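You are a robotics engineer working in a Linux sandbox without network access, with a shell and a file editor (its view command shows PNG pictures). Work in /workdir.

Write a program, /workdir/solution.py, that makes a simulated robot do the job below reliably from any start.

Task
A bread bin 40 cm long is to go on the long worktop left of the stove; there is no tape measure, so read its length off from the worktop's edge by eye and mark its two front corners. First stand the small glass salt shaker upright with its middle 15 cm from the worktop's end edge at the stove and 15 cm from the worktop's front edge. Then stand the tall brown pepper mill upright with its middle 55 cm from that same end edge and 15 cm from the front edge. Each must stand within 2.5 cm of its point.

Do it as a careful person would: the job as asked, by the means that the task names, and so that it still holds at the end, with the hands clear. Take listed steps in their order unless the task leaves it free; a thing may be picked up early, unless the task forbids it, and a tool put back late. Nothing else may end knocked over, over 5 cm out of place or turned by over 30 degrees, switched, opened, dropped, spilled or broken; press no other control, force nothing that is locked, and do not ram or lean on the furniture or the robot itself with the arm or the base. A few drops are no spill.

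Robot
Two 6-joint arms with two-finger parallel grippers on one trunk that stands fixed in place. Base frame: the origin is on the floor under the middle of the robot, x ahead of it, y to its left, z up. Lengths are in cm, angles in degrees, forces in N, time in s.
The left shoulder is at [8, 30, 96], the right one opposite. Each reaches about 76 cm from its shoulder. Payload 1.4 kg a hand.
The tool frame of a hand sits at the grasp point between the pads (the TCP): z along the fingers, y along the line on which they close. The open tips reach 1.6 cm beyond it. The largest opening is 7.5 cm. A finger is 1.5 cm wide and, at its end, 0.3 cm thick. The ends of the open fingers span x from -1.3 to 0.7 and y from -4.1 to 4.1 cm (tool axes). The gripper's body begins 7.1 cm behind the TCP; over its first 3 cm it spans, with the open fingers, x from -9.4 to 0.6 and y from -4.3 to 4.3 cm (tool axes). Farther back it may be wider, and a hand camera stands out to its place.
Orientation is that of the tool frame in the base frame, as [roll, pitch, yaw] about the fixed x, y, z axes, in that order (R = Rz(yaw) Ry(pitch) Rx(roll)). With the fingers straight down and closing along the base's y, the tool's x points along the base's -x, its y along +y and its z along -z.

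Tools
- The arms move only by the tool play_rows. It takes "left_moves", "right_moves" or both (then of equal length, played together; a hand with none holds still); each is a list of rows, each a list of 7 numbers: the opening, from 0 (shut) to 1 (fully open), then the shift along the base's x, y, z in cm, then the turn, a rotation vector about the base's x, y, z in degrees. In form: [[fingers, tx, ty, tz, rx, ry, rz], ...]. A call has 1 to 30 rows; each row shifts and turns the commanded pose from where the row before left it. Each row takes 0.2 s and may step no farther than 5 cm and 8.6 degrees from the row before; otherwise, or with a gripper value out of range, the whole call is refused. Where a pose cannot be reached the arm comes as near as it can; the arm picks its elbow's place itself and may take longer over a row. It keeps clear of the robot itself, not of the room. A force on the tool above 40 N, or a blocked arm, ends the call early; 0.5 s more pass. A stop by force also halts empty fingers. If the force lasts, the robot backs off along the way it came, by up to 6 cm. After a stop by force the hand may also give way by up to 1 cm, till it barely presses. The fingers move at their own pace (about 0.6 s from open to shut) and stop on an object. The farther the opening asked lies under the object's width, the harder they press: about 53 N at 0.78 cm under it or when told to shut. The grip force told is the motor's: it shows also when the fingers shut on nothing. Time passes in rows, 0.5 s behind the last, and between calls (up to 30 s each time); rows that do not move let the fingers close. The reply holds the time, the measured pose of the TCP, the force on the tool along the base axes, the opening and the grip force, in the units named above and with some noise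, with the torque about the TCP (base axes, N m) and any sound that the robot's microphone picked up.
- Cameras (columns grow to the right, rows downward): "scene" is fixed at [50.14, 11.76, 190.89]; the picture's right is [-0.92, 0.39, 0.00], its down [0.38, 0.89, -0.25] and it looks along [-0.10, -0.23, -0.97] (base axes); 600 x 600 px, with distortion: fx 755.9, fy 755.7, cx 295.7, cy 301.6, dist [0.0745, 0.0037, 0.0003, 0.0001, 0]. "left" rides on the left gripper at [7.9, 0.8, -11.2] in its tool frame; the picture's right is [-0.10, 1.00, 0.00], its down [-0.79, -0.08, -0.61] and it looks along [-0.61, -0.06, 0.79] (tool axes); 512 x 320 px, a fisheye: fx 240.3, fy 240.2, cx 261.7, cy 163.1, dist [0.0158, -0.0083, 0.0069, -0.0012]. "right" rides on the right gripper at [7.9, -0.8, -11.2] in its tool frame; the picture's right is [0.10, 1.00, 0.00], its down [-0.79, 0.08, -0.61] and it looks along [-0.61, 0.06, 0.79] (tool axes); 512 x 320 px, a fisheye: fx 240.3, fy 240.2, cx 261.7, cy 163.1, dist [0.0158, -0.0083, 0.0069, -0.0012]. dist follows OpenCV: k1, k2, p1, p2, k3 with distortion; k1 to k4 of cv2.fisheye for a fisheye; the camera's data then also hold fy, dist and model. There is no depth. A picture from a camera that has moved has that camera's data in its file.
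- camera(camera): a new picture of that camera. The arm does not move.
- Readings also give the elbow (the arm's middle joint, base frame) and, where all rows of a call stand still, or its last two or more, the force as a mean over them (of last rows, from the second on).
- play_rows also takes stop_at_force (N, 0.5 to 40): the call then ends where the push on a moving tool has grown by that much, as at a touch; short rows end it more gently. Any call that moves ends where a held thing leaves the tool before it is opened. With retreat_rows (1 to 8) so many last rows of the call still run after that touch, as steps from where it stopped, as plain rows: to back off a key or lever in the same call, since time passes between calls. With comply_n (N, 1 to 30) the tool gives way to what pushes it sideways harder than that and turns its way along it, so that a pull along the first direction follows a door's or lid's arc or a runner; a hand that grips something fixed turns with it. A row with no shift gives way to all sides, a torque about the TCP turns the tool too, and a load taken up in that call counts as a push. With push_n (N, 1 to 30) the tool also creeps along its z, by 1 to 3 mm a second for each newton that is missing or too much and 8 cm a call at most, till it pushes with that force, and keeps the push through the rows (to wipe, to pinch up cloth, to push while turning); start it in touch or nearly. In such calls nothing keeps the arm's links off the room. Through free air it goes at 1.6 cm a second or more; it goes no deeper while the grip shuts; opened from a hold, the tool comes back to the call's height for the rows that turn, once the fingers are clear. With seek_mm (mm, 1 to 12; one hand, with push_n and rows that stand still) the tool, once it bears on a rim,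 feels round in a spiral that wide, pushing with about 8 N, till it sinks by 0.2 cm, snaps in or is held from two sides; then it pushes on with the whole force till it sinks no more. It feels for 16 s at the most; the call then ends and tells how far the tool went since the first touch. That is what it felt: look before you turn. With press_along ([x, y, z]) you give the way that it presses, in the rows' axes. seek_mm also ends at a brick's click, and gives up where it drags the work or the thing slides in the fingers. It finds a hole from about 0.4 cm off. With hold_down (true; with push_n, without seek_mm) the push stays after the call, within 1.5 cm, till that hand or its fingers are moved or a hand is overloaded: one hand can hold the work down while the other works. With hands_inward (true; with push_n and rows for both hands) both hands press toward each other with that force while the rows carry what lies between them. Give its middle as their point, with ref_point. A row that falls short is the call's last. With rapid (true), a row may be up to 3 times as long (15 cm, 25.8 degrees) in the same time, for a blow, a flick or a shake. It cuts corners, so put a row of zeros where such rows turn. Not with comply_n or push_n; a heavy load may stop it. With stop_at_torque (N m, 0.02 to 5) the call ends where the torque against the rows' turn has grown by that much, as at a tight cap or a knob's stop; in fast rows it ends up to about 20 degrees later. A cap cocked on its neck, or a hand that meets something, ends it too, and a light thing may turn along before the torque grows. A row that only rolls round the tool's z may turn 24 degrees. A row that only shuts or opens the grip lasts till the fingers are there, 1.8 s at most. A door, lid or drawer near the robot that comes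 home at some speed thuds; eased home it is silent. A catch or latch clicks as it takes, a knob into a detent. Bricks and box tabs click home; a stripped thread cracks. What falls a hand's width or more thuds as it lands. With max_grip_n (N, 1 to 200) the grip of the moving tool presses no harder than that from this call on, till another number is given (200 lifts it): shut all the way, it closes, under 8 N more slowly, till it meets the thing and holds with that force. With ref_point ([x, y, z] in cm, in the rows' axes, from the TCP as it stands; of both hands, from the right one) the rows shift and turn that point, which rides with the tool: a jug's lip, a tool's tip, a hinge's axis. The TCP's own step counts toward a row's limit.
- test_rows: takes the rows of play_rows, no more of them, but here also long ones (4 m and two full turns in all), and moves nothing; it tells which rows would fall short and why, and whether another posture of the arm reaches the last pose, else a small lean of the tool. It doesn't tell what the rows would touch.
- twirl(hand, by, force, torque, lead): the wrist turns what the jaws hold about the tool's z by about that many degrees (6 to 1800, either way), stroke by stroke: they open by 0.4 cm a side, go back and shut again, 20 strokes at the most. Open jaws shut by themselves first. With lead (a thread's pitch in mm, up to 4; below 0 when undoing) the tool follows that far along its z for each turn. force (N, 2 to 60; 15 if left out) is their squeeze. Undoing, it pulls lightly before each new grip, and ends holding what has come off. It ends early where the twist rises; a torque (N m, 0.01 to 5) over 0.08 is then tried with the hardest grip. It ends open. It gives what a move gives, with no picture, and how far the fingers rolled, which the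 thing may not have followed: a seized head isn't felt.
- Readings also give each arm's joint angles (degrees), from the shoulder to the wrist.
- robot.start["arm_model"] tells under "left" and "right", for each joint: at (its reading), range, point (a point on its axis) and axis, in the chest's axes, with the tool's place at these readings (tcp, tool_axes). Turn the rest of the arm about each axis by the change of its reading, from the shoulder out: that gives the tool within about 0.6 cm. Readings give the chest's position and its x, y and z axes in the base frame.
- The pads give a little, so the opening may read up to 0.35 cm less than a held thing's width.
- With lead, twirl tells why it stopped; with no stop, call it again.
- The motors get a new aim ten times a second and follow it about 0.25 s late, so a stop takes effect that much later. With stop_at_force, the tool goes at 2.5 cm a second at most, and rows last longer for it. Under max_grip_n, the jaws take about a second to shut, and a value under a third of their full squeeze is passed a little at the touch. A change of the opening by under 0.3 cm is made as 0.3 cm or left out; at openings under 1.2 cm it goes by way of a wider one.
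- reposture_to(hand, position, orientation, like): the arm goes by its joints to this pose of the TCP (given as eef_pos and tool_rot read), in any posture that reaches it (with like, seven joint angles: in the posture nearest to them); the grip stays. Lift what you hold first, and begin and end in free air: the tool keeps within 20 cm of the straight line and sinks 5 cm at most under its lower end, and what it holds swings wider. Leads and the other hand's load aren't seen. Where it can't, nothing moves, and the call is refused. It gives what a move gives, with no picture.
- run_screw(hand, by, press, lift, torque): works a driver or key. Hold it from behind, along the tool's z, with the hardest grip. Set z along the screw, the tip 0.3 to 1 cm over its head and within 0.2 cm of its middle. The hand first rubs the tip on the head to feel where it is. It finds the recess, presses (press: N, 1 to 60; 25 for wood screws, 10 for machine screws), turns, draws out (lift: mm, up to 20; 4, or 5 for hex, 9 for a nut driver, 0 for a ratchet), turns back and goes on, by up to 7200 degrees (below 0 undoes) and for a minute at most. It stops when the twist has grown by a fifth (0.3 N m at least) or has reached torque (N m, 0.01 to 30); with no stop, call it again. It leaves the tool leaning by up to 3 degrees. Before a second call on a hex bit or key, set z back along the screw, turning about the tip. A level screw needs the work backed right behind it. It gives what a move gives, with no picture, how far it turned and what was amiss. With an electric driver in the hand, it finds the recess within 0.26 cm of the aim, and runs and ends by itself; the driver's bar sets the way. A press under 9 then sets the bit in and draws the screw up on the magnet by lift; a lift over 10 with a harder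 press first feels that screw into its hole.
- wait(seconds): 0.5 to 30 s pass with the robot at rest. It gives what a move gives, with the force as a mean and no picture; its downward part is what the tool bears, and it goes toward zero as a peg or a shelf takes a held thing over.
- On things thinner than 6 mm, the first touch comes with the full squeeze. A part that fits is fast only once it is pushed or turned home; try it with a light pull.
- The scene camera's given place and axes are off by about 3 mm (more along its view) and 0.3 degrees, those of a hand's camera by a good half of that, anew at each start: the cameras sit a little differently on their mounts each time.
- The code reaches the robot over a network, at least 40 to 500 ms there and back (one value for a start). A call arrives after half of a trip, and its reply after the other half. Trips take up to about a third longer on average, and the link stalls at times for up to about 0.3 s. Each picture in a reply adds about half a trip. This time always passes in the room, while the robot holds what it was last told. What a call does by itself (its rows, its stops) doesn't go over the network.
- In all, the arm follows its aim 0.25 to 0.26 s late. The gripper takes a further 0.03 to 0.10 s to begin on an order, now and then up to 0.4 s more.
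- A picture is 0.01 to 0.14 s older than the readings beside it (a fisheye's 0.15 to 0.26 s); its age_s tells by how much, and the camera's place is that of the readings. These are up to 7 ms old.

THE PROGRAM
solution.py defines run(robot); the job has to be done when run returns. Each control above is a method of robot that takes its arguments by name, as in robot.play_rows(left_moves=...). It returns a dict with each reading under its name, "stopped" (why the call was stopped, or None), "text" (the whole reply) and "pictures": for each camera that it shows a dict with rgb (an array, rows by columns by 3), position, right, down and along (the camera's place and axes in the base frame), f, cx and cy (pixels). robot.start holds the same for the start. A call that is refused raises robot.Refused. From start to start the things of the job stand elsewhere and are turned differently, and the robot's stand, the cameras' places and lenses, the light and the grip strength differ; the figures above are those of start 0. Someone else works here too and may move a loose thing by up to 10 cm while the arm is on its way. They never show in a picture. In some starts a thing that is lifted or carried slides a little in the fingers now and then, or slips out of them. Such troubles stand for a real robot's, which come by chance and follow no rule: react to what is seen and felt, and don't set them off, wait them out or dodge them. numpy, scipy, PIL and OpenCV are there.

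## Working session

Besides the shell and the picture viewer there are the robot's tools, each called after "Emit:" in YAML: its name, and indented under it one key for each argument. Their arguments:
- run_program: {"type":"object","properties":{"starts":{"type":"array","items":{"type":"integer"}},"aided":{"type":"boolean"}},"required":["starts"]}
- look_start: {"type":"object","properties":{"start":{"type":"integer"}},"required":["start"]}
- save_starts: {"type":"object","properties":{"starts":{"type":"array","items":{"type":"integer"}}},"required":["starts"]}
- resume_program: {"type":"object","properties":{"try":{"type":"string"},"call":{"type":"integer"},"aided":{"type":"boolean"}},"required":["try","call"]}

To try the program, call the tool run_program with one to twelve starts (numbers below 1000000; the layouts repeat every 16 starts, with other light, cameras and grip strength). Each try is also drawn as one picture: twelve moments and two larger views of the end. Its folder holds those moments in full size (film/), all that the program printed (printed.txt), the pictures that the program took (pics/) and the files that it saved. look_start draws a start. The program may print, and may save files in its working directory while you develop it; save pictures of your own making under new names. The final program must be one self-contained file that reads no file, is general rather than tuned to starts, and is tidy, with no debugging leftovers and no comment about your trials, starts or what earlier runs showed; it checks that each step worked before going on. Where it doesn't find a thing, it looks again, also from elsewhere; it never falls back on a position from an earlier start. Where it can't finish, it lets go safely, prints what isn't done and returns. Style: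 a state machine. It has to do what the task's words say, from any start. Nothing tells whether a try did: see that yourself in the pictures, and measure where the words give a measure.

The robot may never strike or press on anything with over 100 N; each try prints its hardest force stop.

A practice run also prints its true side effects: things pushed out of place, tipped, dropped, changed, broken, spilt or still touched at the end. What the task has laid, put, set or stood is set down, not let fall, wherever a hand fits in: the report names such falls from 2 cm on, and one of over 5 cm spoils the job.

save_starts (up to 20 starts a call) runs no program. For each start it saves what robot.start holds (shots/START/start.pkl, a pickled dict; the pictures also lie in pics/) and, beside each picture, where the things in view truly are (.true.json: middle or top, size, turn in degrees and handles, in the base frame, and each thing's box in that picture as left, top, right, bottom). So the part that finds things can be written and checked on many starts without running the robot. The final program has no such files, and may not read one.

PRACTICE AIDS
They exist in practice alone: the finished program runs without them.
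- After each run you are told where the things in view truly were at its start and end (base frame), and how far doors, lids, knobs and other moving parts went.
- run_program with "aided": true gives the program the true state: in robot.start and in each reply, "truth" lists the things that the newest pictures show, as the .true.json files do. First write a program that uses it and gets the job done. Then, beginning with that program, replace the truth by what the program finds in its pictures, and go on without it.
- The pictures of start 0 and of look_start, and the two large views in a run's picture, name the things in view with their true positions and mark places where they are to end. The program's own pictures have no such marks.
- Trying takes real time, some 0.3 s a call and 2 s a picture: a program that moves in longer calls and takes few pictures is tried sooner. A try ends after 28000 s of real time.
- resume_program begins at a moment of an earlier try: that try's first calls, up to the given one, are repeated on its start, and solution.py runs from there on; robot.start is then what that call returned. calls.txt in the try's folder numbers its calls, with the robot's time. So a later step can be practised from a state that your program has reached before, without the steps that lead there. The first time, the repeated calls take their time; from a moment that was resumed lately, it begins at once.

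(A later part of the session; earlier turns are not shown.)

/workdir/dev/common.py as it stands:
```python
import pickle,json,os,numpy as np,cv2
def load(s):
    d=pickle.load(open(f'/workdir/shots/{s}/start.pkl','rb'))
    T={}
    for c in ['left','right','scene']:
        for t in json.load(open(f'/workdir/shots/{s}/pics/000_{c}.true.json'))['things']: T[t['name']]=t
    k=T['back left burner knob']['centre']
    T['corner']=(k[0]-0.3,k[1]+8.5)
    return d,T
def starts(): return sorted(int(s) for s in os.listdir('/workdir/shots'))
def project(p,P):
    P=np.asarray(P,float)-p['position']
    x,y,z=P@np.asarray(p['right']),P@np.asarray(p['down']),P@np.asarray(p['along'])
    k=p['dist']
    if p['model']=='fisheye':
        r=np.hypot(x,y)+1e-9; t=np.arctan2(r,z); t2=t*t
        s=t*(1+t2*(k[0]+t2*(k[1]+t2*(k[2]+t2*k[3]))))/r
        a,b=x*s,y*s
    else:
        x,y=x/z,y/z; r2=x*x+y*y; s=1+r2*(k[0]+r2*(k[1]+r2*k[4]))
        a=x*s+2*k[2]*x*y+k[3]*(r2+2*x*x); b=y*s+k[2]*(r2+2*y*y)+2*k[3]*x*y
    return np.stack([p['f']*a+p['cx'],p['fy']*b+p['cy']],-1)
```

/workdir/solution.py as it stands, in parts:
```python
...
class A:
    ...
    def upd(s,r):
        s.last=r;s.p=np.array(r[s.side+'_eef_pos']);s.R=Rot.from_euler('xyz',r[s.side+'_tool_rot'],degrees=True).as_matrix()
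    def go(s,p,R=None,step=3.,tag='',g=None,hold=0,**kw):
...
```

```bash
cd /workdir; mkdir -p src; cat > src/a_vision.py <<'E'
"""Mark the front corners of a bread bin on the worktop with the salt shaker and the pepper mill.

The scene camera measures the worktop's corner and finds the two things. The hand cameras steer
each grasp, and find the stove's edge where the scene camera does not show it.
Lengths are in cm and angles in degrees, in the base frame unless said otherwise.
"""

from dataclasses import dataclass
from enum import Enum, auto

import cv2
import numpy as np
from scipy import ndimage
from scipy.spatial.transform import Rotation

TOP = 91.4  # height of the kitchen's worktop
UP = np.array([0.0, 0.0, 1.0])


# --- Geometry ---

def turn(angle):
    """Rotation about the vertical."""
    return Rotation.from_euler("z", angle, degrees=True).as_matrix()


def level_direction(heading):
    h = np.radians(heading)
    return np.stack([np.cos(h), np.sin(h), np.zeros_like(h)], -1)


def hand_axes(heading, dip):
    """Tool axes with the fingers `dip` below the horizon, closing level, the camera underneath."""
    along = level_direction(heading) * np.cos(np.radians(dip)) - UP * np.sin(np.radians(dip))
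    across = level_direction(np.add(heading, 90.0))
    return np.stack([np.cross(across, along), across, along], -1)


def lattice(*ranges):
    return np.stack(np.meshgrid(*ranges, indexing="ij"), -1)


def span(half, step):
    return np.arange(-half, half + step / 2, step)


def plane_grid(xs, ys, yaw, height=0.0):
    """Points at a height over the worktop; xs and ys run along its edges."""
    return lattice(xs, ys, [TOP + height])[:, :, 0] @ turn(yaw).T


def level_distance(a, b):
    return np.linalg.norm(np.subtract(a, b)[..., :2], axis=-1)


def ramp(value, zero, one):
    """Soft threshold; what is not seen (NaN) counts as 0."""
    return np.nan_to_num(np.clip((value - zero) / (one - zero), 0.0, 1.0))


def row_quantile(values, share, fewest):
    """Quantile of what is seen in each row; 0 where fewer than `fewest` values are seen."""
    values = np.sort(values, axis=1)
    seen = np.isfinite(values).sum(1)
    picked = values[np.arange(len(values)), (share * np.maximum(seen - 1, 0)).astype(int)]
    return np.where(seen >= fewest, picked, 0.0)


# --- Pictures ---

class Picture:
    """A picture as logarithms of lightness, red over green and blue over red.

    Pixels that are hidden by the robot or lie outside the picture read NaN.
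    """

    def __init__(self, data):
        self.lens = data
        self.position = np.array(data["position"], float)
        self.axes = np.array([data["right"], data["down"], data["along"]], float).T
        smooth = cv2.GaussianBlur(np.asarray(data["rgb"], np.float32), (0, 0), 0.6)
        r, g, b = np.moveaxis(np.log(smooth + 8.0), -1, 0)
        self.tones = np.stack([(r + g + b) / 3, r - g, b - r], -1)
        self.light = self.tones[..., 0].copy()
        if data["model"] == "fisheye":
            v, u = np.indices(self.light.shape)
            self.tones[np.hypot(u - data["cx"], v - data["cy"]) > 1.07 * data["f"]] = np.nan

    def pixels_of_rays(self, rays):
        lens, k = self.lens, self.lens["dist"]
        x, y, z = np.moveaxis(rays.astype(np.float32), -1, 0)
        if lens["model"] == "fisheye":
            r = np.hypot(x, y) + 1e-6
            t = np.arctan2(r, z)
            s = t * np.polyval(np.float32([k[3], k[2], k[1], k[0], 1]), t * t) / r
            a, b = x * s, y * s
        else:
            x, y = x / z, y / z
            r2 = x * x + y * y
            s = np.polyval(np.float32([k[4], k[1], k[0], 1]), r2)
            a = x * s + 2 * k[2] * x * y + k[3] * (r2 + 2 * x * x)
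            b = y * s + 2 * k[3] * x * y + k[2] * (r2 + 2 * y * y)
        return np.stack([lens["f"] * a + lens["cx"], lens["fy"] * b + lens["cy"]], -1).astype(np.float32)

    def pixels(self, points):
        return self.pixels_of_rays((points - self.position) @ self.axes)

    def sample(self, points):
        """Tones at points of the room."""
        pixels = self.pixels(points).reshape(len(points), -1, 2)
        tones = cv2.remap(self.tones, pixels, None, cv2.INTER_LINEAR, borderValue=(np.nan,) * 4)
        return tones.reshape(points.shape)

    def hide(self, points):
        """Blank the convex hull of these points."""
        mask = np.zeros(self.light.shape, np.uint8)
        outline = cv2.convexHull(np.round(self.pixels(points.reshape(-1, 3))).astype(np.int32))
        cv2.fillConvexPoly(mask, outline, 1)
        self.tones[mask > 0] = np.nan

    def set_neutral(self, tone):
        """Count all tones from this one, which cancels exposure and colour cast."""
        self.tones -= np.float32(tone)


def circle(count):
    return level_direction(np.arange(count) * 360.0 / count)


def ring_tones(picture, feet, height, radii):
    """Tones [foot, radius, angle, tone] on level rings around upright axes."""
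    rings = np.multiply.outer(radii, circle(24)) + height * UP
    return picture.sample(feet[:, None, None] + rings)


# --- The worktop ---

def find_front_edge(picture):
    """(yaw, offset) of the worktop's front edge: the innermost long step in lightness."""
    xs = np.arange(20.0, 62.0, 0.1)

    def steps(yaw):
        light = picture.sample(plane_grid(xs, span(70.0, 0.5), yaw))[..., 0]
        return row_quantile(light[4:] - light[:-4], 0.4, 70).clip(0)

    yaw = 0.0
    for half, step in ((15.0, 0.75), (0.6, 0.1)):
        yaw = max(yaw + span(half, step), key=lambda angle: (steps(angle) ** 2).sum())
    rise = steps(yaw)
    peaks = np.flatnonzero((rise == ndimage.maximum_filter1d(rise, 7)) & (rise > 0.06))
    return (yaw, xs[peaks[-1] + 2]) if len(peaks) else None


def worktop_tone(picture, yaw, front):
    tones = picture.sample(plane_grid(front + np.arange(1.0, 26.0, 0.5), np.arange(-25.0, 45.0, 0.5), yaw))
    return np.nanmedian(tones.reshape(-1, 3), axis=0)


def find_end_edge(picture, yaw, front):
    """Offset of the worktop's end: the thin dark gap to the stove, with bare worktop left of it."""
    ys = np.arange(-80.0, 25.0, 0.1)
    tones = picture.sample(plane_grid(front + np.arange(0.7, 26.0, 0.25), ys, yaw)).swapaxes(0, 1)
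    light = ndimage.grey_erosion(np.nan_to_num(tones[..., 0], nan=9.0), (3, 1))
    depth = np.minimum(tones[:-14, :, 0], tones[14:, :, 0]) - light[7:-7]
    depth = row_quantile(np.where(depth > -4.0, depth, np.nan), 0.35, 20)
    peaks = np.flatnonzero((depth == ndimage.maximum_filter1d(depth, 15)) & (depth > 0.1))
    if not len(peaks) or depth[peaks[-1]] < 0.2:
        return None
    gap = peaks[-1] + 7
    beside = tones[gap + 8:gap + 90, np.isfinite(tones[gap, :, 0])]
    unevenness = row_quantile(np.abs(beside[5:, :, 0] - beside[:-5, :, 0]), 0.5, 10)
    return ys[gap] + 0.25 if unevenness.max(initial=0.0) < 0.2 else None


def grain(picture, points):
    """The worktop's fine speckle, with even contrast, on a grid of points."""
    light = picture.sample(points)[..., 0]
    seen = np.isfinite(light).astype(np.float32)
    light = np.nan_to_num(light)
    fine, coarse = (cv2.GaussianBlur(light, (0, 0), s) / (cv2.GaussianBlur(seen, (0, 0), s) + 1e-6)
                    for s in (1.2, 5.0))
    speckle = (fine - coarse) * seen
    return speckle / np.sqrt(cv2.GaussianBlur(speckle ** 2, (0, 0), 8.0) + 1e-5)


def register(picture, scene, yaw, front):
    """Shift a hand picture's camera till it shows the speckle where the scene picture does."""
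    step, slack = 0.15, 30
    middle = (picture.position @ turn(yaw))[1]
    points = plane_grid(front + np.arange(-3.5, 26.0, step), middle + np.arange(-15.0, 35.0, step), yaw)
    known = grain(scene, points)
    matches = []
    for rise in span(3.0, 0.25):
        seen = grain(picture, points - rise * UP)[slack:-slack, slack:-slack]
        match = cv2.matchTemplate(known, seen, cv2.TM_CCORR_NORMED)
        i, j = np.unravel_index(match.argmax(), match.shape)
        shift = turn(yaw) @ [(i - slack) * step, (j - slack) * step, rise]
        matches.append((match.max(), match.std(), shift))
    best, spread, shift = max(matches, key=lambda m: m[0])
    if best < max(0.15, 5.0 * spread):
        return False
    picture.position = picture.position + shift
    return True


class Worktop:
    """The worktop's frame, from its front corner at the stove, and what stands on it."""

    CELL = 0.25
    CLUTTER_HEIGHT = 5.5
    STOVE_HEIGHT = 13.0

    def __init__(self, yaw, front, end):
        self.yaw, self.front, self.end = yaw, front, end
        self.clutter_distance = None

    def point(self, inward, along):
        return turn(self.yaw) @ [self.front + inward, self.end + along, TOP]

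    def local(self, points):
        """Distance from the front edge, from the end edge and from the top."""
        return points @ turn(self.yaw) - [self.front, self.end, TOP]

    def grid(self, step, height=0.0):
        return plane_grid(self.front + np.arange(0.0, 50.0, step), self.end + np.arange(0.0, 100.0, step),
                          self.yaw, height)

    def map_clutter(self, picture):
        """Whatever has sharp outlines or a foreign colour is taken for a low obstacle."""
        tones = picture.sample(self.grid(self.CELL, self.CLUTTER_HEIGHT / 2))
        slope = np.hypot(*np.gradient(tones, axis=(0, 1)))
        sharp = slope[..., 0] + 2.0 * slope[..., 1] + slope[..., 2] > 0.16
        foreign = (np.abs(tones[..., 1]) > 0.3) | (np.abs(tones[..., 2]) > 0.8)
        marks = ndimage.binary_closing(sharp | foreign, iterations=2)
        margin = int(3.0 / self.CELL)
        marks[:margin] = marks[:, :margin] = False
        labels, _ = ndimage.label(marks)
        marks &= np.bincount(labels.ravel())[labels] * self.CELL ** 2 > 2.5
        marks[-1] = True
        self.clutter_distance = ndimage.distance_transform_edt(~ndimage.binary_fill_holes(marks)) * self.CELL

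    def distances(self, points):
        """Distances of points from the top, from the clutter and from what stands on the stove."""
        inward, along, height = np.moveaxis(self.local(points), -1, 0)
        outside = np.maximum(-inward, 0.0)
        clutter = ndimage.map_coordinates(self.clutter_distance, [inward / self.CELL, along / self.CELL],
                                          order=1, mode="nearest")
        return (np.where(outside > 0.0, np.hypot(outside, height.clip(0)), height),
                np.hypot(clutter + outside, (height - self.CLUTTER_HEIGHT).clip(0)),
                np.hypot((along + 3.0).clip(0), (height - self.STOVE_HEIGHT).clip(0)))


# --- The two things ---

def mill_from_above(picture, feet):
    """Likeness (0 to 1) to the mill's head: a brown rim around a steel nut, over a brown body."""
    light, red, _ = np.moveaxis(ring_tones(picture, feet, 15.5, [2.1, 2.75]), -1, 0)
    rim = (ramp(red[:, 0], 0.0, 0.15) * ramp(red[:, 0], 0.75, 0.55)).mean(1)
    step = np.abs(red[:, 0] - red[:, 1]) + 0.3 * np.abs(light[:, 0] - light[:, 1])
    outline = np.sort(ramp(step, 0.0, 0.4), axis=1)[:, 8:].mean(1)
    nut = ring_tones(picture, feet, 17.3, [0.25])[:, 0, :, 1].mean(1)
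    steel = ramp(red[:, 0].mean(1) - nut, 0.0, 0.2)
    _, top_red, top_blue = np.moveaxis(ring_tones(picture, feet, 16.4, [1.2])[:, 0], -1, 0)
    wood = ramp(top_red.mean(1), -0.2, -0.03) * ramp(np.abs(top_red - np.roll(top_red, 1, 1)).mean(1), 0.09, 0.045)
    body = picture.sample(feet[:, None] + np.outer([3.0, 6.0, 9.0], UP))[..., 1]
    return rim ** 2 * outline * steel * wood * (1.0 - ramp(body, 0.6, 0.8).max(1))


def shaker_from_above(picture, feet):
    """Likeness (0 to 1) to the shaker's cap: a dark grey, glinting disc with worktop around it."""
    light, red, blue = np.moveaxis(ring_tones(picture, feet, 7.9, [0.25, 0.6, 0.95, 1.3, 2.0, 2.5]), -1, 0)
    dark = ramp(light[:, 4:].max(1) - light[:, 1:4].min(1), 0.0, 0.7).mean(1)
    glint = ramp(light[:, :4].max((1, 2)) - light[:, :3].min((1, 2)), 0.2, 0.9)
    tint, blush = blue[:, :3].mean((1, 2)), red[:, :3].mean((1, 2))
    grey = ramp(tint, -0.1, 0.08) * ramp(tint, 0.8, 0.55) * ramp(np.abs(blush), 0.3, 0.15)
    plain = (ramp(np.abs(red[:, 5]), 0.2, 0.1) * ramp(blue[:, 5], -0.35, -0.15)
             * ramp(np.abs(light[:, 5] - np.roll(light[:, 5], 1, 1)), 0.25, 0.08))
    return dark ** 2 * glint * grey * ramp(plain.mean(1), 0.2, 0.8)
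E
cat > dev/t7.py <<'E'
from common import *
import sys; sys.path.insert(0,'/workdir/src')
from a_vision import *
tiles=[]
for s in [0,3,6,7,9,12,14,15,17,32,38,46]:
    d,T=load(s); pic=Picture(d['pictures']['scene'])
    yaw,f=find_front_edge(pic); pic.set_neutral(worktop_tone(pic,yaw,f))
    W=Worktop(yaw,f,T['corner'][1]); W.map_clutter(pic)
    uv=pic.pixels(W.grid(.25,2.75)); im=cv2.remap(d['pictures']['scene']['rgb'],uv,None,cv2.INTER_LINEAR)
    m=W.clutter_distance==0; im[m]=im[m]*.5+np.array([0,127,127])
    tiles.append(im[::-1,::-1])
cv2.imwrite('m0.png',np.vstack([np.hstack(tiles[i:i+4]) for i in range(0,12,4)])[...,::-1])
E
cd dev; python3 t7.py
```

```text
(no output)
```

View /workdir/dev/m0.png

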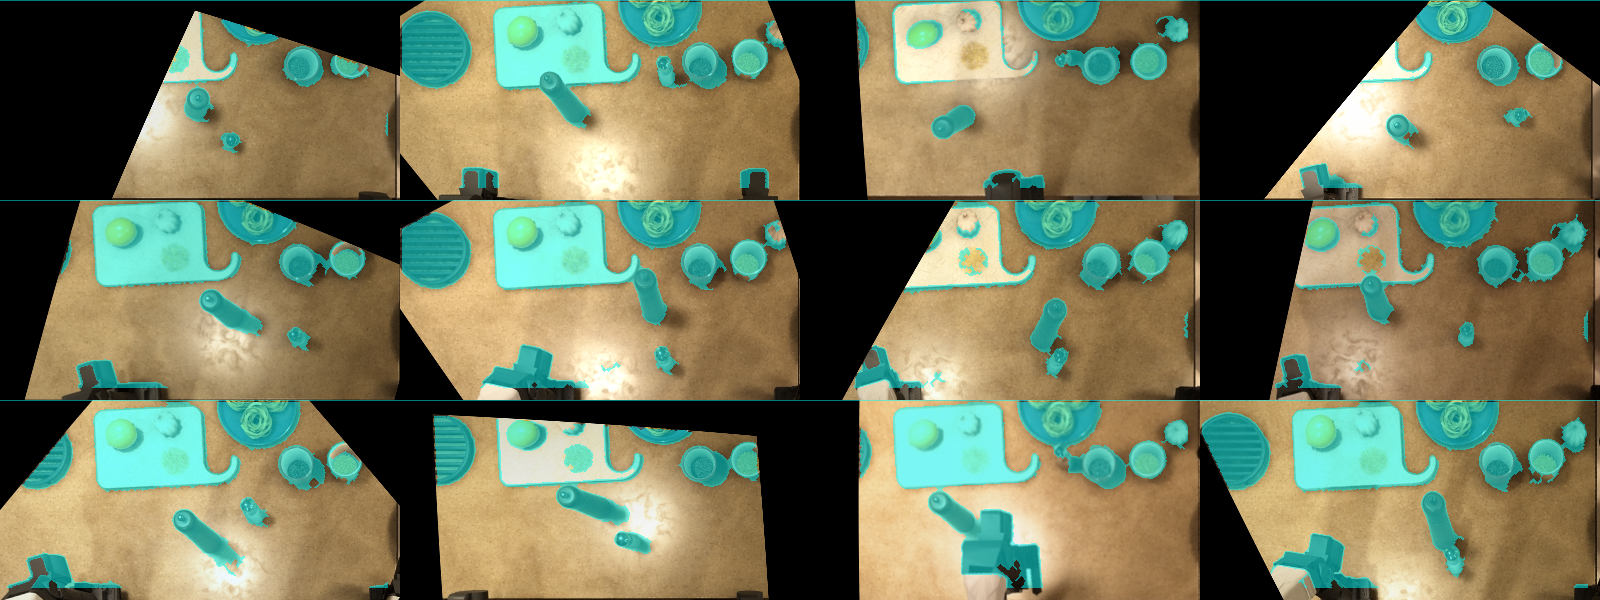

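```bash
cd /workdir/dev; python3 -c "
from common import *
R=[]
for s in starts():
    d,T=load(s); p=d['pictures']['scene']; f,e=T['corner']
    m=lambda P:(lambda u:min(u.min(),(600-u).min()))(project(p,P))/p['f']*np.linalg.norm(np.array(P)-p['position'])
    R.append((s,m([f+15,e+15,99]),m([f+15,e+55,107]),m([*T['salt shaker']['centre'][:2],99]),m([*T['pepper mill']['centre'][:2],107])))
R=np.array(R);np.set_printoptions(precision=1,suppress=True)
print(np.percentile(R,[0,2,10,50],axis=0)); print(R[R[:,1:].min(1)<7])
"
```

```text
[[ 0.   7.1  7.2 13.1  7.2]
 [ 1.6  7.5  8.4 16.6  9. ]
 [ 7.9 14.4 13.7 20.4 14.5]
 [39.5 21.3 20.  31.3 23.5]]
[]
```

```bash
cd /workdir; cat > src/b_things.py <<'E'


def brown(tones):
    return ramp(tones[..., 1], -0.05, 0.15)


def white(tones):
    return ramp(tones[..., 2], -0.05, 0.2)


def any_tone(tones):
    return np.full(tones.shape[:-1], 0.8)


@dataclass(frozen=True)
class Part:
    """A convex part of a thing's side view; outline that faces outside `facing` is not used."""
    profile: tuple  # (height, radius) pairs
    tone: object
    facing: tuple = (-1.0, 1.0)  # range of the outline normal's upward component


@dataclass(frozen=True)
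class Thing:
    name: str
    goal: tuple  # from the front edge, from the end edge
    radius: float
    height: float
    grip_height: float
    grip_widths: tuple
    dips: tuple  # of the fingers, the best first
    from_above: object
    parts: tuple

    def hull(self, foot, margin):
        rings = [circle(12) * (r + margin) + z * UP for part in self.parts for z, r in part.profile]
        return foot + np.concatenate(rings + [circle(12) * (self.radius + margin), [self.height * UP]])


SHAKER = Thing(
    name="salt shaker", goal=(15.0, 15.0), radius=2.1, height=8.8,
    grip_height=5.4, grip_widths=(2.6, 4.5), dips=(38.0, 44.0, 32.0, 52.0, 28.0, 25.0, 22.0),
    from_above=shaker_from_above,
    parts=(Part(((0.45, 1.85), (3.1, 1.85), (5.2, 1.7)), white),
           Part(((6.85, 1.62), (7.7, 1.6), (8.3, 1.25), (8.65, 0.7), (8.8, 0.1)), any_tone)))
MILL = Thing(
    name="pepper mill", goal=(15.0, 55.0), radius=2.8, height=18.0,
    grip_height=10.3, grip_widths=(3.7, 5.7), dips=(33.0, 39.0, 27.0, 45.0, 21.0, 15.0),
    from_above=mill_from_above,
    parts=(Part(((0.0, 2.65), (0.5, 2.78), (11.7, 2.22)), brown, (-1.0, 0.3)),
           Part(((12.1, 2.2), (15.4, 2.38), (16.0, 2.2), (16.4, 1.8)), brown, (-0.3, 1.0))))


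def find_from_above(picture, worktop, thing):
    """The foot of the upright thing in a scene picture, or None."""
    feet = worktop.grid(0.4)[4:112, 4:]
    likeness = np.concatenate([thing.from_above(picture, rows.reshape(-1, 3)) for rows in np.array_split(feet, 9)])
    likeness = likeness.reshape(feet.shape[:2])
    peaks = np.argwhere(likeness == ndimage.maximum_filter(likeness, 13))
    best, best_foot = 0.0, None
    for peak in sorted(map(tuple, peaks), key=lambda p: -likeness[p])[:5]:
        near = feet[peak] + lattice(span(0.7, 0.1), span(0.7, 0.1), [0.0]).reshape(-1, 3)
        values = thing.from_above(picture, near)
        if values.max() > best:
            best, best_foot = values.max(), np.average(near, axis=0, weights=values ** 4)
    return best_foot if best > 0.3 else None


def outline_probes(thing, sight):
    """Per part: points and outward normals of its outline, seen along `sight` (camera to foot)."""
    ahead = sight * [1, 1, 0] / np.linalg.norm(sight[:2])
    plane = np.array([np.cross(ahead, UP), UP])
    probes = []
    for part in thing.parts:
        rays = sight + np.concatenate([circle(48) * r + z * UP for z, r in part.profile])
        flat = (rays * (sight @ ahead / (rays @ ahead))[:, None] - sight) @ plane.T
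        hull = cv2.convexHull(flat.astype(np.float32))[:, 0]
        hull = np.vstack([hull, hull[:1]])
        run = np.concatenate([[0.0], np.cumsum(np.linalg.norm(np.diff(hull, axis=0), axis=1))])
        marks = np.linspace(0.0, run[-1], 36, endpoint=False)
        before, points, after = (np.stack([np.interp(marks + s, run, c, period=run[-1]) for c in hull.T], -1)
                                 for s in (-0.1, 0.0, 0.1))
        normals = (after - before)[:, ::-1] * [1, -1]
        normals /= np.linalg.norm(normals, axis=1, keepdims=True)
        normals *= np.sign(((points - points.mean(0)) * normals).sum(1))[:, None]
        used = (normals[:, 1] >= part.facing[0]) & (normals[:, 1] <= part.facing[1])
        probes.append((part, points[used] @ plane, normals[used] @ plane))
    return probes


def from_the_side(picture, probes, feet, reach):
    """Likeness (0 to 1) to a side view: contrast across the outline, the right tone inside it."""
    fits = []
    for part, points, normals in probes:
        outer, inner, core = (picture.sample(feet[:, None] + points + normals * s) for s in (reach, -reach, -0.5))
        contrast = np.abs(outer - inner) @ np.float32([1.0, 2.5, 1.5])
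        fits.append(np.nan_to_num(contrast / (contrast + 0.3) * part.tone(core), nan=0.3))
    return np.concatenate(fits, axis=1).mean(1)


def fit_from_the_side(picture, thing, expected):
    """(foot, likeness) of the thing near its expected place in a hand picture."""
    foot = expected
    for reach, across, depth, up in ((0.3, (3.6, 0.24), (3.0, 0.6), (2.4, 0.3)),
                                     (0.14, (0.3, 0.05), (1.2, 0.15), (0.42, 0.07))):
        sight = foot - picture.position
        ahead = sight + thing.height / 2 * UP
        ahead /= np.linalg.norm(ahead)
        aside = np.cross(ahead, UP) / np.linalg.norm(ahead[:2])
        shifts = lattice(span(*across), span(*depth), span(*up)).reshape(-1, 3)
        feet = foot + shifts @ [aside, ahead, UP]
        likeness = from_the_side(picture, outline_probes(thing, sight), feet, reach)
        foot = feet[np.argmax(likeness - 0.002 * ((feet - expected) ** 2).sum(1))]
    return foot, from_the_side(picture, outline_probes(thing, sight), foot[None], 0.25)[0]


# --- The hand's true orientation ---

def straight_lines(picture):
    """Unit normals (camera axes) of the planes through a picture's straight edges, and their spread."""
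    focal, centre = 230.0, np.array([400, 260])
    v, u = np.indices(2 * centre[::-1])
    pixels = picture.pixels_of_rays(np.stack([u - centre[0], v - centre[1], np.full(u.shape, focal)], -1))
    flat = cv2.remap(picture.light, pixels, None, cv2.INTER_CUBIC, borderMode=cv2.BORDER_REPLICATE)
    flat = np.clip((flat - np.median(flat)) * 85.0 + 150.0, 0, 255).astype(np.uint8)
    seen = np.isfinite(cv2.remap(picture.tones, pixels, None, cv2.INTER_LINEAR, borderValue=(np.nan,) * 4)[..., 0])
    seen = ndimage.binary_erosion(seen, iterations=4)
    found = cv2.createLineSegmentDetector(cv2.LSD_REFINE_STD, quant=0.7).detect(flat)[0]
    ends = np.zeros((0, 2, 2)) if found is None else found.reshape(-1, 2, 2)
    ends = ends[ndimage.map_coordinates(seen, ends.mean(1).T[::-1], order=0)]
    rays = np.concatenate([ends - centre, np.full((len(ends), 2, 1), focal)], -1)
    rays /= np.linalg.norm(rays, axis=-1, keepdims=True)
    normals = np.cross(rays[:, 0], rays[:, 1])
    length = np.linalg.norm(normals, axis=1)
    long = length > 0.05
    return normals[long] / length[long, None], np.hypot(0.004, 0.0012 / length[long])


class Twist:
    """The turn from the tool's axes as read to the true ones.

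    It is found from the kitchen's tiles, cupboards and edges, which run along the room's three axes.
    """

    TRIALS = lattice(*[np.radians(span(10.0, 1.25))] * 3).reshape(-1, 3)

    def __init__(self):
        self.matrix = np.eye(3)
        self.turns = Rotation.from_rotvec(self.TRIALS).as_matrix()
        self.votes = np.zeros(len(self.TRIALS))

    def learn(self, normals, spread, axes):
        """`normals` are in the tool's axes, and `axes` are these, as read, in the room's axes."""
        misfit = np.abs(axes @ self.turns @ normals.T).min(1)
        self.votes = 0.75 * self.votes + np.exp(-0.5 * (misfit / np.hypot(spread, 0.012)) ** 2) @ (0.01 / spread)
        likely = self.votes * np.exp(-0.5 * (self.TRIALS ** 2).sum(1) / 0.35 ** 2)
        pooled = twist = self.turns[np.argmax(likely)]
        stiffness = 1.0 / np.radians(0.4) ** 2
        for _ in range(10):
            turned = normals @ twist.T
            nearest = axes[np.abs(turned @ axes.T).argmin(1)]
            misfit = (turned * nearest).sum(1)
            slope = np.cross(turned, nearest)
            weighted = slope.T / (spread * (1.0 + (misfit / (2.0 * spread)) ** 2)) ** 2
            drift = Rotation.from_matrix(twist @ pooled.T).as_rotvec()
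            step = np.linalg.solve(weighted @ slope + stiffness * np.eye(3), weighted @ misfit + stiffness * drift)
            twist = Rotation.from_rotvec(-step).as_matrix() @ twist
        self.matrix = twist
E
cat > src/c_arm.py <<'E'


# --- The arms ---

class Interrupted(Exception):
    """A move ended early."""


# The hand as balls in the tool's axes: x, y, z and radius.
HAND_BALLS = np.array(
    [(x, side * y, z, r) for side in (1, -1) for x, y, z, r in (
        (-0.2, 3.9, 1.0, 0.7), (0.1, 3.9, -2.0, 0.6), (-3.0, 3.9, -2.0, 0.6), (0.1, 3.9, -5.0, 0.6),
        (-6.0, 3.9, -5.0, 0.6), (-1.4, 2.4, -8.8, 2.2), (-7.4, 2.4, -8.8, 2.2))]
    + [(-4.4, 0.0, -13.0, 3.8), (-4.4, 0.0, -18.0, 4.0), (-4.4, 0.0, -24.0, 4.2),
       (3.5, 0.0, -13.0, 1.3), (8.6, 0.0, -12.2, 2.0)])
CUBE = lattice(*[[-1.0, 1.0]] * 3).reshape(-1, 3)
TRANSIT = TOP + 26.0  # the hand passes over everything on the worktop at this height


class Arm:
    """One arm. Its poses are true ones: the readings, corrected by what the hand camera has seen."""

    def __init__(self, robot, side):
        self.robot, self.side = robot, side
        self.outward = 1.0 if side == "left" else -1.0
        self.twist = Twist()
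        self.offset = np.zeros(3)
        self.opening = 1.0
        self.take_readings(robot.start)
        self.aim, self.aim_axes = self.read_position, self.read_axes

        model = robot.start["arm_model"][side]
        base, shoulder, _, elbow, wrist, yaw_joint, roll_joint = np.array(model["point"])
        tool_axes = np.array(model["tool_axes"]).T
        self.base = np.array(robot.start["chest position"]) + [base[0], base[1], shoulder[2]]
        self.shoulder_out = level_distance(shoulder, base)
        self.upper_arm, self.forearm = np.linalg.norm(elbow - shoulder), np.linalg.norm(wrist - elbow)
        self.knuckle = (roll_joint - model["tcp"]) @ tool_axes
        self.knuckle[2] = ((yaw_joint - model["tcp"]) @ tool_axes)[2]
        self.wrist_link = np.linalg.norm((wrist - model["tcp"]) @ tool_axes - self.knuckle)

    def take_readings(self, reply):
        self.read_position = np.array(reply[self.side + "_eef_pos"], float)
        self.read_axes = Rotation.from_euler("xyz", reply[self.side + "_tool_rot"], degrees=True).as_matrix()
        self.elbow = np.array(reply[self.side + "_elbow"], float)
        self.width = reply[self.side + "_width"]

    @property
    def position(self):
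        return self.read_position + self.offset

    @property
    def axes(self):
        return self.read_axes @ self.twist.matrix

    @property
    def lead(self):
        """How far the command lies ahead of the soft arm."""
        return self.aim - self.read_position

    def bearing(self, points):
        away = points - self.base
        return np.degrees(np.arctan2(away[..., 1], away[..., 0]))

    def linkage(self, positions, axes):
        """Elbow, wrist and the reach to spare at these poses."""
        axes = axes @ self.twist.matrix.T
        knuckle = positions - self.offset + axes @ self.knuckle
        outward = level_direction(self.bearing(knuckle))
        normal = np.cross(UP, outward)
        link = axes[..., 2] - normal * (axes[..., 2] * normal).sum(-1, keepdims=True)
        wrist = knuckle - self.wrist_link * link / np.linalg.norm(link, axis=-1, keepdims=True)
        shoulder = self.base + self.shoulder_out * outward
        stretch = np.linalg.norm(wrist - shoulder, axis=-1, keepdims=True)
        toward = (wrist - shoulder) / stretch
        run = (stretch ** 2 + self.upper_arm ** 2 - self.forearm ** 2) / (2 * stretch)
        rise = np.sqrt((self.upper_arm ** 2 - run ** 2).clip(0))
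        elbow = shoulder + run * toward + rise * np.cross(toward, normal)
        return elbow, wrist, self.upper_arm + self.forearm - stretch[..., 0]

    def hide_in(self, scene):
        """Blank this arm in a scene picture."""
        wrist = self.position + self.axes @ HAND_BALLS[-3, :3]
        for ends in ((self.base, self.elbow), (self.elbow, wrist)):
            scene.hide(np.array(ends)[:, None] + 4.5 * CUBE)
        hand = np.vstack([HAND_BALLS[:, None, :3] + HAND_BALLS[:, None, 3:] * CUBE, [(-12.0, 0, -17.0) + 3.5 * CUBE]])
        scene.hide(self.position + hand @ self.axes.T)

    def play(self, rows):
        for first in range(0, len(rows), 30):
            batch = np.array(rows[first:first + 30], float)
            reply = self.robot.play_rows(**{self.side + "_moves": batch.tolist()})
            self.take_readings(reply)
            if reply["stopped"]:
                self.aim, self.aim_axes = self.read_position, self.read_axes
                raise Interrupted(reply["stopped"])
            for row in batch:
                self.aim = self.aim + row[1:4]
                self.aim_axes = Rotation.from_rotvec(row[4:], degrees=True).as_matrix() @ self.aim_axes

    def shift(self, by, rotation=None, speed=1.5):
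        """Shift and turn the command, at `speed` cm a row at most, easing in and out."""
        spin = np.zeros(3) if rotation is None else Rotation.from_matrix(rotation).as_rotvec(degrees=True)
        steps = int(np.ceil(max(np.linalg.norm(by) / speed, np.linalg.norm(spin) / min(7.5, 3.0 * speed), 1.0)))
        shares = np.convolve(np.ones(steps) / steps, [0.5, 0.5])
        self.play([[self.opening, *(by * share), *(spin * share)] for share in shares])

    def go(self, position, axes, speed=3.5):
        """Command a pose, with no allowance for sag."""
        self.shift(position - self.offset - self.aim, axes @ self.twist.matrix.T @ self.aim_axes.T, speed)

    def settle(self, position, axes, within=0.25):
        """Bring the reading to a pose, leading the command by what the soft joints fall short."""
        for _ in range(4):
            miss = position - self.position
            rotation = axes @ self.axes.T
            if np.linalg.norm(miss) < within and Rotation.from_matrix(rotation).magnitude() < np.radians(1.2):
                return
            lead = self.lead + miss
            if np.linalg.norm(miss) < 1.5 and np.linalg.norm(lead) > 2.5:
                return
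            self.shift(miss, rotation)

    def grip(self, opening):
        """Move the fingers gently to an opening."""
        openings = np.append(np.linspace(self.width / 7.5, opening, 6)[1:], [opening] * 2).clip(0.0, 1.0)
        self.opening = opening
        self.play([[value, 0, 0, 0, 0, 0, 0] for value in openings])

    def park(self, swing=25.0):
        heading = self.outward * swing
        place = self.base * [1, 1, 0] + 19.0 * level_direction(heading) + TRANSIT * UP
        self.go(place, hand_axes(heading, 48.0))

    def look(self, yaw):
        """A picture of the hand camera at its true pose, without the gripper. `yaw` is the room's."""
        picture = Picture(self.robot.camera(camera=self.side)["pictures"][self.side])
        half = self.width / 2
        for side in (1, -1):
            finger = [(x, side * y, z) for y in (half - 0.1, half + 0.7)
                      for x, z in ((0.8, 1.8), (-1.5, 1.8), (0.8, -7.1), (-9.6, -7.1))]
            picture.hide(self.read_position + np.array(finger) @ self.read_axes.T)
        body = lattice(np.linspace(-9.6, 0.8, 5), span(4.8, 1.2), [-9.5, -6.9])
        picture.hide(self.read_position + body @ self.read_axes.T)
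        picture.set_neutral(np.nanmedian(picture.tones.reshape(-1, 3), axis=0))

        normals, spread = straight_lines(picture)
        self.twist.learn(normals @ picture.axes.T @ self.read_axes, spread, turn(-yaw) @ self.read_axes)
        correction = self.axes @ self.read_axes.T
        picture.position = self.position + correction @ (picture.position - self.read_position)
        picture.axes = correction @ picture.axes
        return picture


# --- Planning ---

STAND_OFFS = (10.0, 4.5, 0.0)  # the hand looks again at each of these distances from the grasp
LIFT = 2.8


@dataclass
class Station:
    """A place where a hand holds a thing that stands, and the hand's way to it."""
    arm: Arm
    thing: Thing
    foot: np.ndarray
    heading: float
    dip: float

    @property
    def axes(self):
        return hand_axes(self.heading, self.dip)

    def hand_place(self, stand_off=0.0):
        rise = self.thing.grip_height + 0.15 * stand_off
        return self.foot + rise * UP - stand_off * level_direction(self.heading)

    @property
    def entry(self):
        back = max(STAND_OFFS[0] + 4.0, level_distance(self.foot, self.arm.base) - 42.0)
        return self.hand_place(back) * [1, 1, 0] + TRANSIT * UP


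@dataclass
class Plan:
    pick: Station
    place: Station
    path: np.ndarray  # rows of x, y, z and heading for the hand, at the height of the grasp
    cost: float


def densify(corners, step):
    legs = [np.linspace(a, b, int(np.linalg.norm((b - a)[:3]) / step) + 2)[1:] for a, b in zip(corners, corners[1:])]
    return np.vstack([corners[0]] + legs)


class Planner:
    """Chooses the arm, the hand's direction and a way that keep clear of everything."""

    UNSAFE = 100.0

    def __init__(self, worktop, arms):
        self.worktop, self.arms = worktop, arms

    def cost(self, arm, positions, axes, standing, load=None):
        """Penalty for what comes close on these poses; from UNSAFE on they are not to be taken."""
        elbow, wrist, spare = arm.linkage(positions, axes)
        centres = [positions[:, None] + HAND_BALLS[:, :3] @ np.swapaxes(axes, -1, -2),
                   np.linspace(elbow, wrist, 6, axis=1)]
        radii = [HAND_BALLS[:, 3], np.full(6, 3.8)]
        top = (self.worktop.distances(centres[0])[0] - radii[0]).min()
        if load:
            centres.append(positions[:, None] + np.outer([load.radius - load.grip_height, 0.0], UP))
            radii.append([load.radius] * 2)
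        centres, radii = np.concatenate(centres, axis=1), np.concatenate(radii)
        clutter, stove = ((d - radii).min() for d in self.worktop.distances(centres)[1:])
        tall = min([(np.hypot((level_distance(centres, foot) - thing.radius).clip(0),
                              (centres[..., 2] - TOP - thing.height).clip(0)) - radii).min()
                    for thing, foot in standing.items()], default=np.inf)
        total = 0.0
        for gap, least, ample, weight in ((spare.min(), 0.3, 3.0, 2.0), (top, 0.3, 2.5, 2.0), (tall, 0.4, 4.0, 2.0),
                                          (stove, 0.0, 4.0, 1.0), (clutter, -np.inf, 2.5, 1.0)):
            total += weight * max(ample - gap, 0.0) ** 2 + self.UNSAFE * (gap < least)
        return total

    def best_station(self, arm, thing, foot, dip, standing):
        options = []
        for skew in span(45.0, 7.5):
            station = Station(arm, thing, foot, arm.bearing(foot) + skew, dip)
            way = densify([station.entry, station.hand_place(STAND_OFFS[0]), station.hand_place()], 1.5)
            options.append((self.cost(arm, way, station.axes, standing) + (skew / 20.0) ** 2, station))
        return min(options, key=lambda option: option[0])

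    def best_path(self, pick, place, standing):
        arm = pick.arm
        first, last = (np.append(s.hand_place(), s.heading - arm.bearing(s.foot)) for s in (pick, place))
        routes = [[first, last]]
        for share, heading, distance in lattice([0.15, 0.5, 0.85], np.arange(0.0, 360.0, 45.0), [6.0, 13.0]).reshape(-1, 3):
            via = first + share * (last - first) + np.append(distance * level_direction(heading), 0.0)
            if self.worktop.local(via[:3])[0] > 6.0:
                routes.append([first, via, last])
        options = []
        for route in routes:
            path = densify(route, 1.5)
            path[:, 3] += arm.bearing(path[:, :3])
            cost = self.cost(arm, path[:, :3] + LIFT * UP, hand_axes(path[:, 3], pick.dip), standing, pick.thing)
            options.append((cost + 0.1 * len(path) + 0.3 * len(route), path))
        return min(options, key=lambda option: option[0])

    def plan(self, thing, foot, goal, standing):
        """The best plan by which one arm takes the thing to the goal, or None."""
        best = None
        for arm in self.arms:
            for rank, dip in enumerate(thing.dips):
                bound = best.cost if best else self.UNSAFE
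                pick_cost, pick = self.best_station(arm, thing, foot, dip, standing)
                place_cost, place = self.best_station(arm, thing, goal, dip, standing)
                cost = 0.4 * rank + pick_cost + place_cost + 0.05 * level_distance(foot, arm.base)
                if cost < bound:
                    path_cost, path = self.best_path(pick, place, standing)
                    if cost + path_cost < bound:
                        best = Plan(pick, place, path, cost + path_cost)
        return best
E
cat > src/d_job.py <<'E'


# --- The job ---

class State(Enum):
    START = auto()
    SURVEY = auto()
    CHOOSE = auto()
    APPROACH = auto()
    GRASP = auto()
    CARRY = auto()
    SET_DOWN = auto()
    RELEASE = auto()
    WITHDRAW = auto()
    END = auto()


class Job:
    """The state machine: the method of each state returns the next state."""

    ORDER = (SHAKER, MILL)
    GOOD = 1.2  # a thing measured this near its point is left alone
    MOST_TRIES = 14

    def __init__(self, robot):
        self.robot = robot
        self.left, self.right = self.arms = Arm(robot, "left"), Arm(robot, "right")
        self.worktop = self.planner = self.plan = None
        self.neutral = None
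        self.standing = {}
        self.tries = 0
        self.grasp_lead = self.grasp_width = None

    def run(self):
        state = State.START
        while state is not State.END:
            try:
                state = getattr(self, state.name.lower())()
            except Interrupted as reason:
                print(f"{state.name} was interrupted: {reason}")
                state = State.RELEASE

    def scene(self):
        picture = Picture(self.robot.camera(camera="scene")["pictures"]["scene"])
        for arm in self.arms:
            arm.hide_in(picture)
        if self.neutral is not None:
            picture.set_neutral(self.neutral)
        return picture

    def start(self):
        """Raise the hands from in front of the cupboards and fold them out of the scene camera's view."""
        for arm in self.arms:
            arm.shift(max(TOP + 11.0 - arm.position[2], 0.0) * UP, speed=3.5)
            arm.park()
        return State.SURVEY

    def survey(self):
        """Measure the worktop's front edge and its end at the stove."""
        scene = self.scene()
        yaw, front = find_front_edge(scene)
        self.neutral = worktop_tone(scene, yaw, front)
        end = find_end_edge(scene, yaw, front)
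        for arm in self.arms:
            arm.look(yaw)
        other = self.end_by_hand(scene, yaw, front)
        print("ends", end, other)
        if end is None:
            end = other
        self.right.park()
        self.worktop = Worktop(yaw, front, end)
        self.planner = Planner(self.worktop, self.arms)
        return State.CHOOSE

    def end_by_hand(self, scene, yaw, front):
        arm = self.right
        for along in (-22.0, -34.0, -10.0):
            arm.go(turn(yaw) @ [min(front + 2.0, 38.0), along, TOP + 17.0], hand_axes(yaw, 72.0))
            picture = arm.look(yaw)
            if register(picture, scene, yaw, front):
                end = find_end_edge(picture, yaw, front)
                if end is not None:
                    return end
        return None

    def locate(self):
        scene = self.scene()
        self.standing = {}
        for thing in (MILL, SHAKER):
            foot = find_from_above(scene, self.worktop, thing)
            if foot is not None:
                self.standing[thing] = foot
                scene.hide(thing.hull(foot, 0.15))
        for thing, foot in self.standing.items():
            scene.hide(thing.hull(foot, 1.2))
        self.worktop.map_clutter(scene)

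    def choose(self):
        """Measure where the things stand, and plan for the first one that is not on its point."""
        self.locate()
        for thing in self.ORDER:
            if thing not in self.standing:
                print("not found", thing.name)
                return State.END
            foot, goal = self.standing[thing], self.worktop.point(*thing.goal)
            print(thing.name, foot.round(2), "off by", (foot - goal).round(2))
            if level_distance(foot, goal) > self.GOOD:
                self.tries += 1
                others = {other: place for other, place in self.standing.items() if other is not thing}
                self.plan = self.planner.plan(thing, foot, goal, others)
                if self.plan is None or self.tries > self.MOST_TRIES:
                    print("no plan")
                    return State.END
                p = self.plan
                print("plan", p.pick.arm.side, p.pick.dip, p.pick.heading, p.place.heading, p.cost, len(p.path))
                return State.APPROACH
        return State.END

    def approach(self):
        """Close in on the thing in steps, steering by the hand camera."""
        pick = self.plan.pick
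        arm = pick.arm
        arm.go(pick.entry, pick.axes)
        arm.look(self.worktop.yaw)
        arm.go(pick.hand_place(STAND_OFFS[0]), pick.axes, speed=2.5)
        for stand_off in STAND_OFFS:
            for _ in range(3):
                arm.settle(pick.hand_place(stand_off), pick.axes, within=0.3 + 0.08 * stand_off)
                seen, likeness = fit_from_the_side(arm.look(self.worktop.yaw), pick.thing, pick.foot)
                print("fit", stand_off, round(likeness, 2), (pick.foot - seen).round(2), (arm.offset + pick.foot - seen).round(2))
                if likeness < 0.35:
                    return State.WITHDRAW
                arm.offset = arm.offset + pick.foot - seen
                if np.linalg.norm(pick.hand_place(stand_off) - arm.position) < 0.55 + 0.15 * stand_off:
                    break
        return State.GRASP

    def grasp(self):
        arm, thing = self.plan.pick.arm, self.plan.pick.thing
        arm.grip(0.0)
        self.grasp_lead, self.grasp_width = arm.lead, arm.width
        print("grasp", arm.width, arm.lead.round(2), (arm.position - self.plan.pick.hand_place()).round(2))
        return State.CARRY if thing.grip_widths[0] < arm.width < thing.grip_widths[1] else State.RELEASE

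    def carry(self):
        """Lift the thing a little and take it over its point, leg by leg."""
        arm, path = self.plan.pick.arm, self.plan.path
        height = arm.position[2] + LIFT
        for _ in range(4):
            if height - arm.position[2] > 0.5:
                arm.shift((height - arm.position[2]) * UP, speed=1.0)
        for first in range(0, len(path) - 1, 6):
            leg = np.diff(path[first:first + 7], axis=0)
            leg[0, 2] += height - arm.position[2]
            arm.play([[0.0, *step[:3], 0.0, 0.0, step[3]] for step in leg])
            print("carry", arm.width, arm.lead.round(2), round(arm.position[2] - height, 2))
        return State.SET_DOWN

    def set_down(self):
        """Lower the thing till the worktop bears it: the command sinks and the hand does not."""
        arm = self.plan.pick.arm
        for _ in range(16):
            before = arm.position[2]
            arm.shift(-0.7 * UP)
            pressed = self.grasp_lead[2] - arm.lead[2]
            print("down", round(before - arm.position[2], 2), round(pressed, 2), (arm.position - self.plan.place.hand_place()).round(2))
            if before - arm.position[2] < 0.22 and pressed > 0.5:
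                break
        arm.shift((pressed - 0.2) * UP)
        return State.RELEASE

    def release(self):
        self.plan.pick.arm.grip(1.0)
        return State.WITHDRAW

    def withdraw(self):
        """Draw the open hand straight back, raise it and park it."""
        arm = self.plan.pick.arm
        axes = arm.axes
        heading = np.degrees(np.arctan2(axes[1, 2], axes[0, 2]))
        here = Station(arm, self.plan.pick.thing, arm.position - self.plan.pick.thing.grip_height * UP, heading, self.plan.pick.dip)
        arm.shift(here.hand_place(STAND_OFFS[0]) - arm.position)
        arm.go(here.entry, here.axes)
        arm.park()
        return State.CHOOSE


def run(robot):
    Job(robot).run()
E
cat > src/z_dev.py <<'E'


# ---- development harness ----
import pickle as _pk, time as _time, traceback as _tb
_LOG = []
_FITS = []
class _Spy:
    def __init__(s, r): s._r = r; s.start = r.start; s.Refused = r.Refused; s.T = {}; s.n = 0; s.t = 0; s.see(r.start)
    def see(s, r):
        for t in r.get("truth", []) or []:
            if t["name"] in ("salt shaker", "pepper mill"):
                old = s.T.get(t["name"])
                if old is None or np.linalg.norm(np.subtract(old["centre"], t["centre"])) > .25:
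                    print("   TRUTH", s.n, s.t, t["name"], t["centre"], t["tilt"])
                    s.T[t["name"]] = t
    def __getattr__(s, name):
        f = getattr(s._r, name)
        def call(**kw):
            r = f(**kw); s.n += 1; s.t = r.get("t", s.t); s.see(r)
            _LOG.append((name, kw, r))
            if r.get("stopped"): print("   STOP", s.n, s.t, r["stopped"])
            snd = [l for l in r.get("text", "").splitlines() if "sound" in l or "heard" in l]
            if snd: print("   SOUND", s.n, snd)
            return r
        return call
_fit = fit_from_the_side
def fit_from_the_side(picture, thing, expected):
    out = _fit(picture, thing, expected)
    _FITS.append(dict(lens=picture.lens, position=picture.position, axes=picture.axes, hidden=np.packbits(np.isnan(picture.tones[..., 0])), name=thing.name, expected=expected, out=out, call=len(_LOG)))
    return out
_run = run
def run(robot):
    try:
        _run(_Spy(robot))
    except Exception:
        print(_tb.format_exc())
    _pk.dump(dict(log=_LOG, fits=_FITS), open("log.pkl", "wb"))
E
cat > build.sh <<'E'
cd /workdir; cat src/a_vision.py src/b_things.py src/c_arm.py src/d_job.py > dev/sol.py; cp dev/sol.py solution.py; [ "$1" = dev ] && cat src/z_dev.py >> solution.py; python3 -m py_compile solution.py
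E
sh build.sh dev; cd dev; cat > t8.py <<'E'
from common import *
from sol import *
import time
class Rb: pass
for s in range(16):
    d,T=load(s); r=Rb(); r.start=d; arms=[Arm(r,'left'),Arm(r,'right')]
    if s==0: a=arms[0]; print(a.base,a.knuckle,a.wrist_link,a.upper_arm,a.forearm,a.linkage(a.position[None],a.axes),a.elbow)
    pic=Picture(d['pictures']['scene'])
    for a in arms: a.hide_in(pic); a.twist.matrix=Rotation.from_rotvec([0,-4,0],degrees=True).as_matrix()
    if s==0: print('dip',np.degrees(np.arcsin(-(hand_axes(0,35)@a.twist.matrix)[2,2])))
    yaw,f=find_front_edge(pic); pic.set_neutral(worktop_tone(pic,yaw,f))
    W=Worktop(0,*T['corner'])
    st={t:np.array([*T[t.name]['centre'][:2],TOP]) for t in (SHAKER,MILL)}
    for t,ft in st.items(): pic.hide(t.hull(ft,1.2))
    W.map_clutter(pic); P=Planner(W,arms)
    for t in (SHAKER,MILL):
        t0=time.time();p=P.plan(t,st[t],W.point(*t.goal),{o:q for o,q in st.items() if o is not t})
        print(s,t.name,p and (p.pick.arm.side,p.pick.dip,round(float(p.pick.heading-p.pick.arm.bearing(p.pick.foot))),round(float(p.place.heading-p.pick.arm.bearing(p.place.foot))),round(float(p.cost),1),len(p.path)),round(time.time()-t0,1))
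        st[t]=W.point(*t.goal)
E
python3 t8.py
```

```text
[ 6.   30.01 96.  ] [-4.4003080e+00 -6.6970000e-03 -1.6632782e+01] 7.402133649393869 26.396380433688254 25.2189313810082 (array([[ 11.66592173,  30.03240605, 122.1405772 ]]), array([[ 34.99371744,  30.12465648, 112.55934882]]), array([19.94697267])) [ 11.69  30.   122.11]
dip 31.0
0 salt shaker ('right', 38.0, 0, 0, 5.5, 20) 0.3
0 pepper mill ('left', 27.0, 0, 0, 5.3, 8) 0.3
1 salt shaker ('right', 38.0, 0, 0, 5.1, 16) 0.4
1 pepper mill ('left', 33.0, 0, 0, 3.6, 6) 0.3
2 salt shaker ('right', 38.0, 0, 0, 3.7, 8) 0.4
2 pepper mill ('left', 33.0, 0, 0, 3.7, 9) 0.3
3 salt shaker ('right', 25.0, 0, 0, 48.6, 21) 0.3
3 pepper mill ('left', 33.0, 0, 0, 4.2, 7) 0.3
4 salt shaker ('right', 32.0, 0, 0, 6.0, 11) 0.3
4 pepper mill ('left', 27.0, 0, 0, 5.5, 11) 0.4
5 salt shaker ('right', 32.0, 22, 0, 10.9, 17) 0.4
5 pepper mill ('left', 33.0, 0, 0, 23.4, 10) 0.4
6 salt shaker ('left', 38.0, 0, 0, 17.4, 23) 0.3
6 pepper mill ('left', 33.0, 0, 0, 3.6, 6) 0.3
7 salt shaker ('right', 38.0, 0, 0, 3.9, 6) 0.4
7 pepper mill ('left', 33.0, 0, 0, 3.6, 6) 0.3
8 salt shaker ('right', 38.0, 0, -8, 6.9, 12) 0.3
8 pepper mill ('left', 33.0, 0, 0, 4.2, 7) 0.3
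9 salt shaker ('right', 38.0, 0, 0, 4.0, 8) 0.4
9 pepper mill ('left', 33.0, 0, 0, 4.5, 11) 0.4
10 salt shaker ('right', 38.0, 0, 0, 4.3, 9) 0.4
10 pepper mill ('left', 33.0, 0, 0, 6.5, 11) 0.4
11 salt shaker ('right', 38.0, 0, 0, 4.6, 13) 0.4
11 pepper mill ('left', 33.0, 0, 0, 4.0, 7) 0.3
12 salt shaker ('right', 38.0, 0, 0, 4.3, 14) 0.4
12 pepper mill ('left', 27.0, 15, -8, 6.6, 15) 0.4
13 salt shaker ('right', 38.0, 0, 8, 6.7, 13) 0.3
13 pepper mill ('left', 33.0, 0, 0, 4.3, 7) 0.3
14 salt shaker ('right', 38.0, -8, 0, 7.8, 16) 0.4
14 pepper mill ('left', 33.0, 0, 0, 4.5, 12) 0.4
15 salt shaker ('right', 38.0, 0, 0, 4.6, 13) 0.4
15 pepper mill ('left', 33.0, 0, 0, 4.0, 7) 0.3
```

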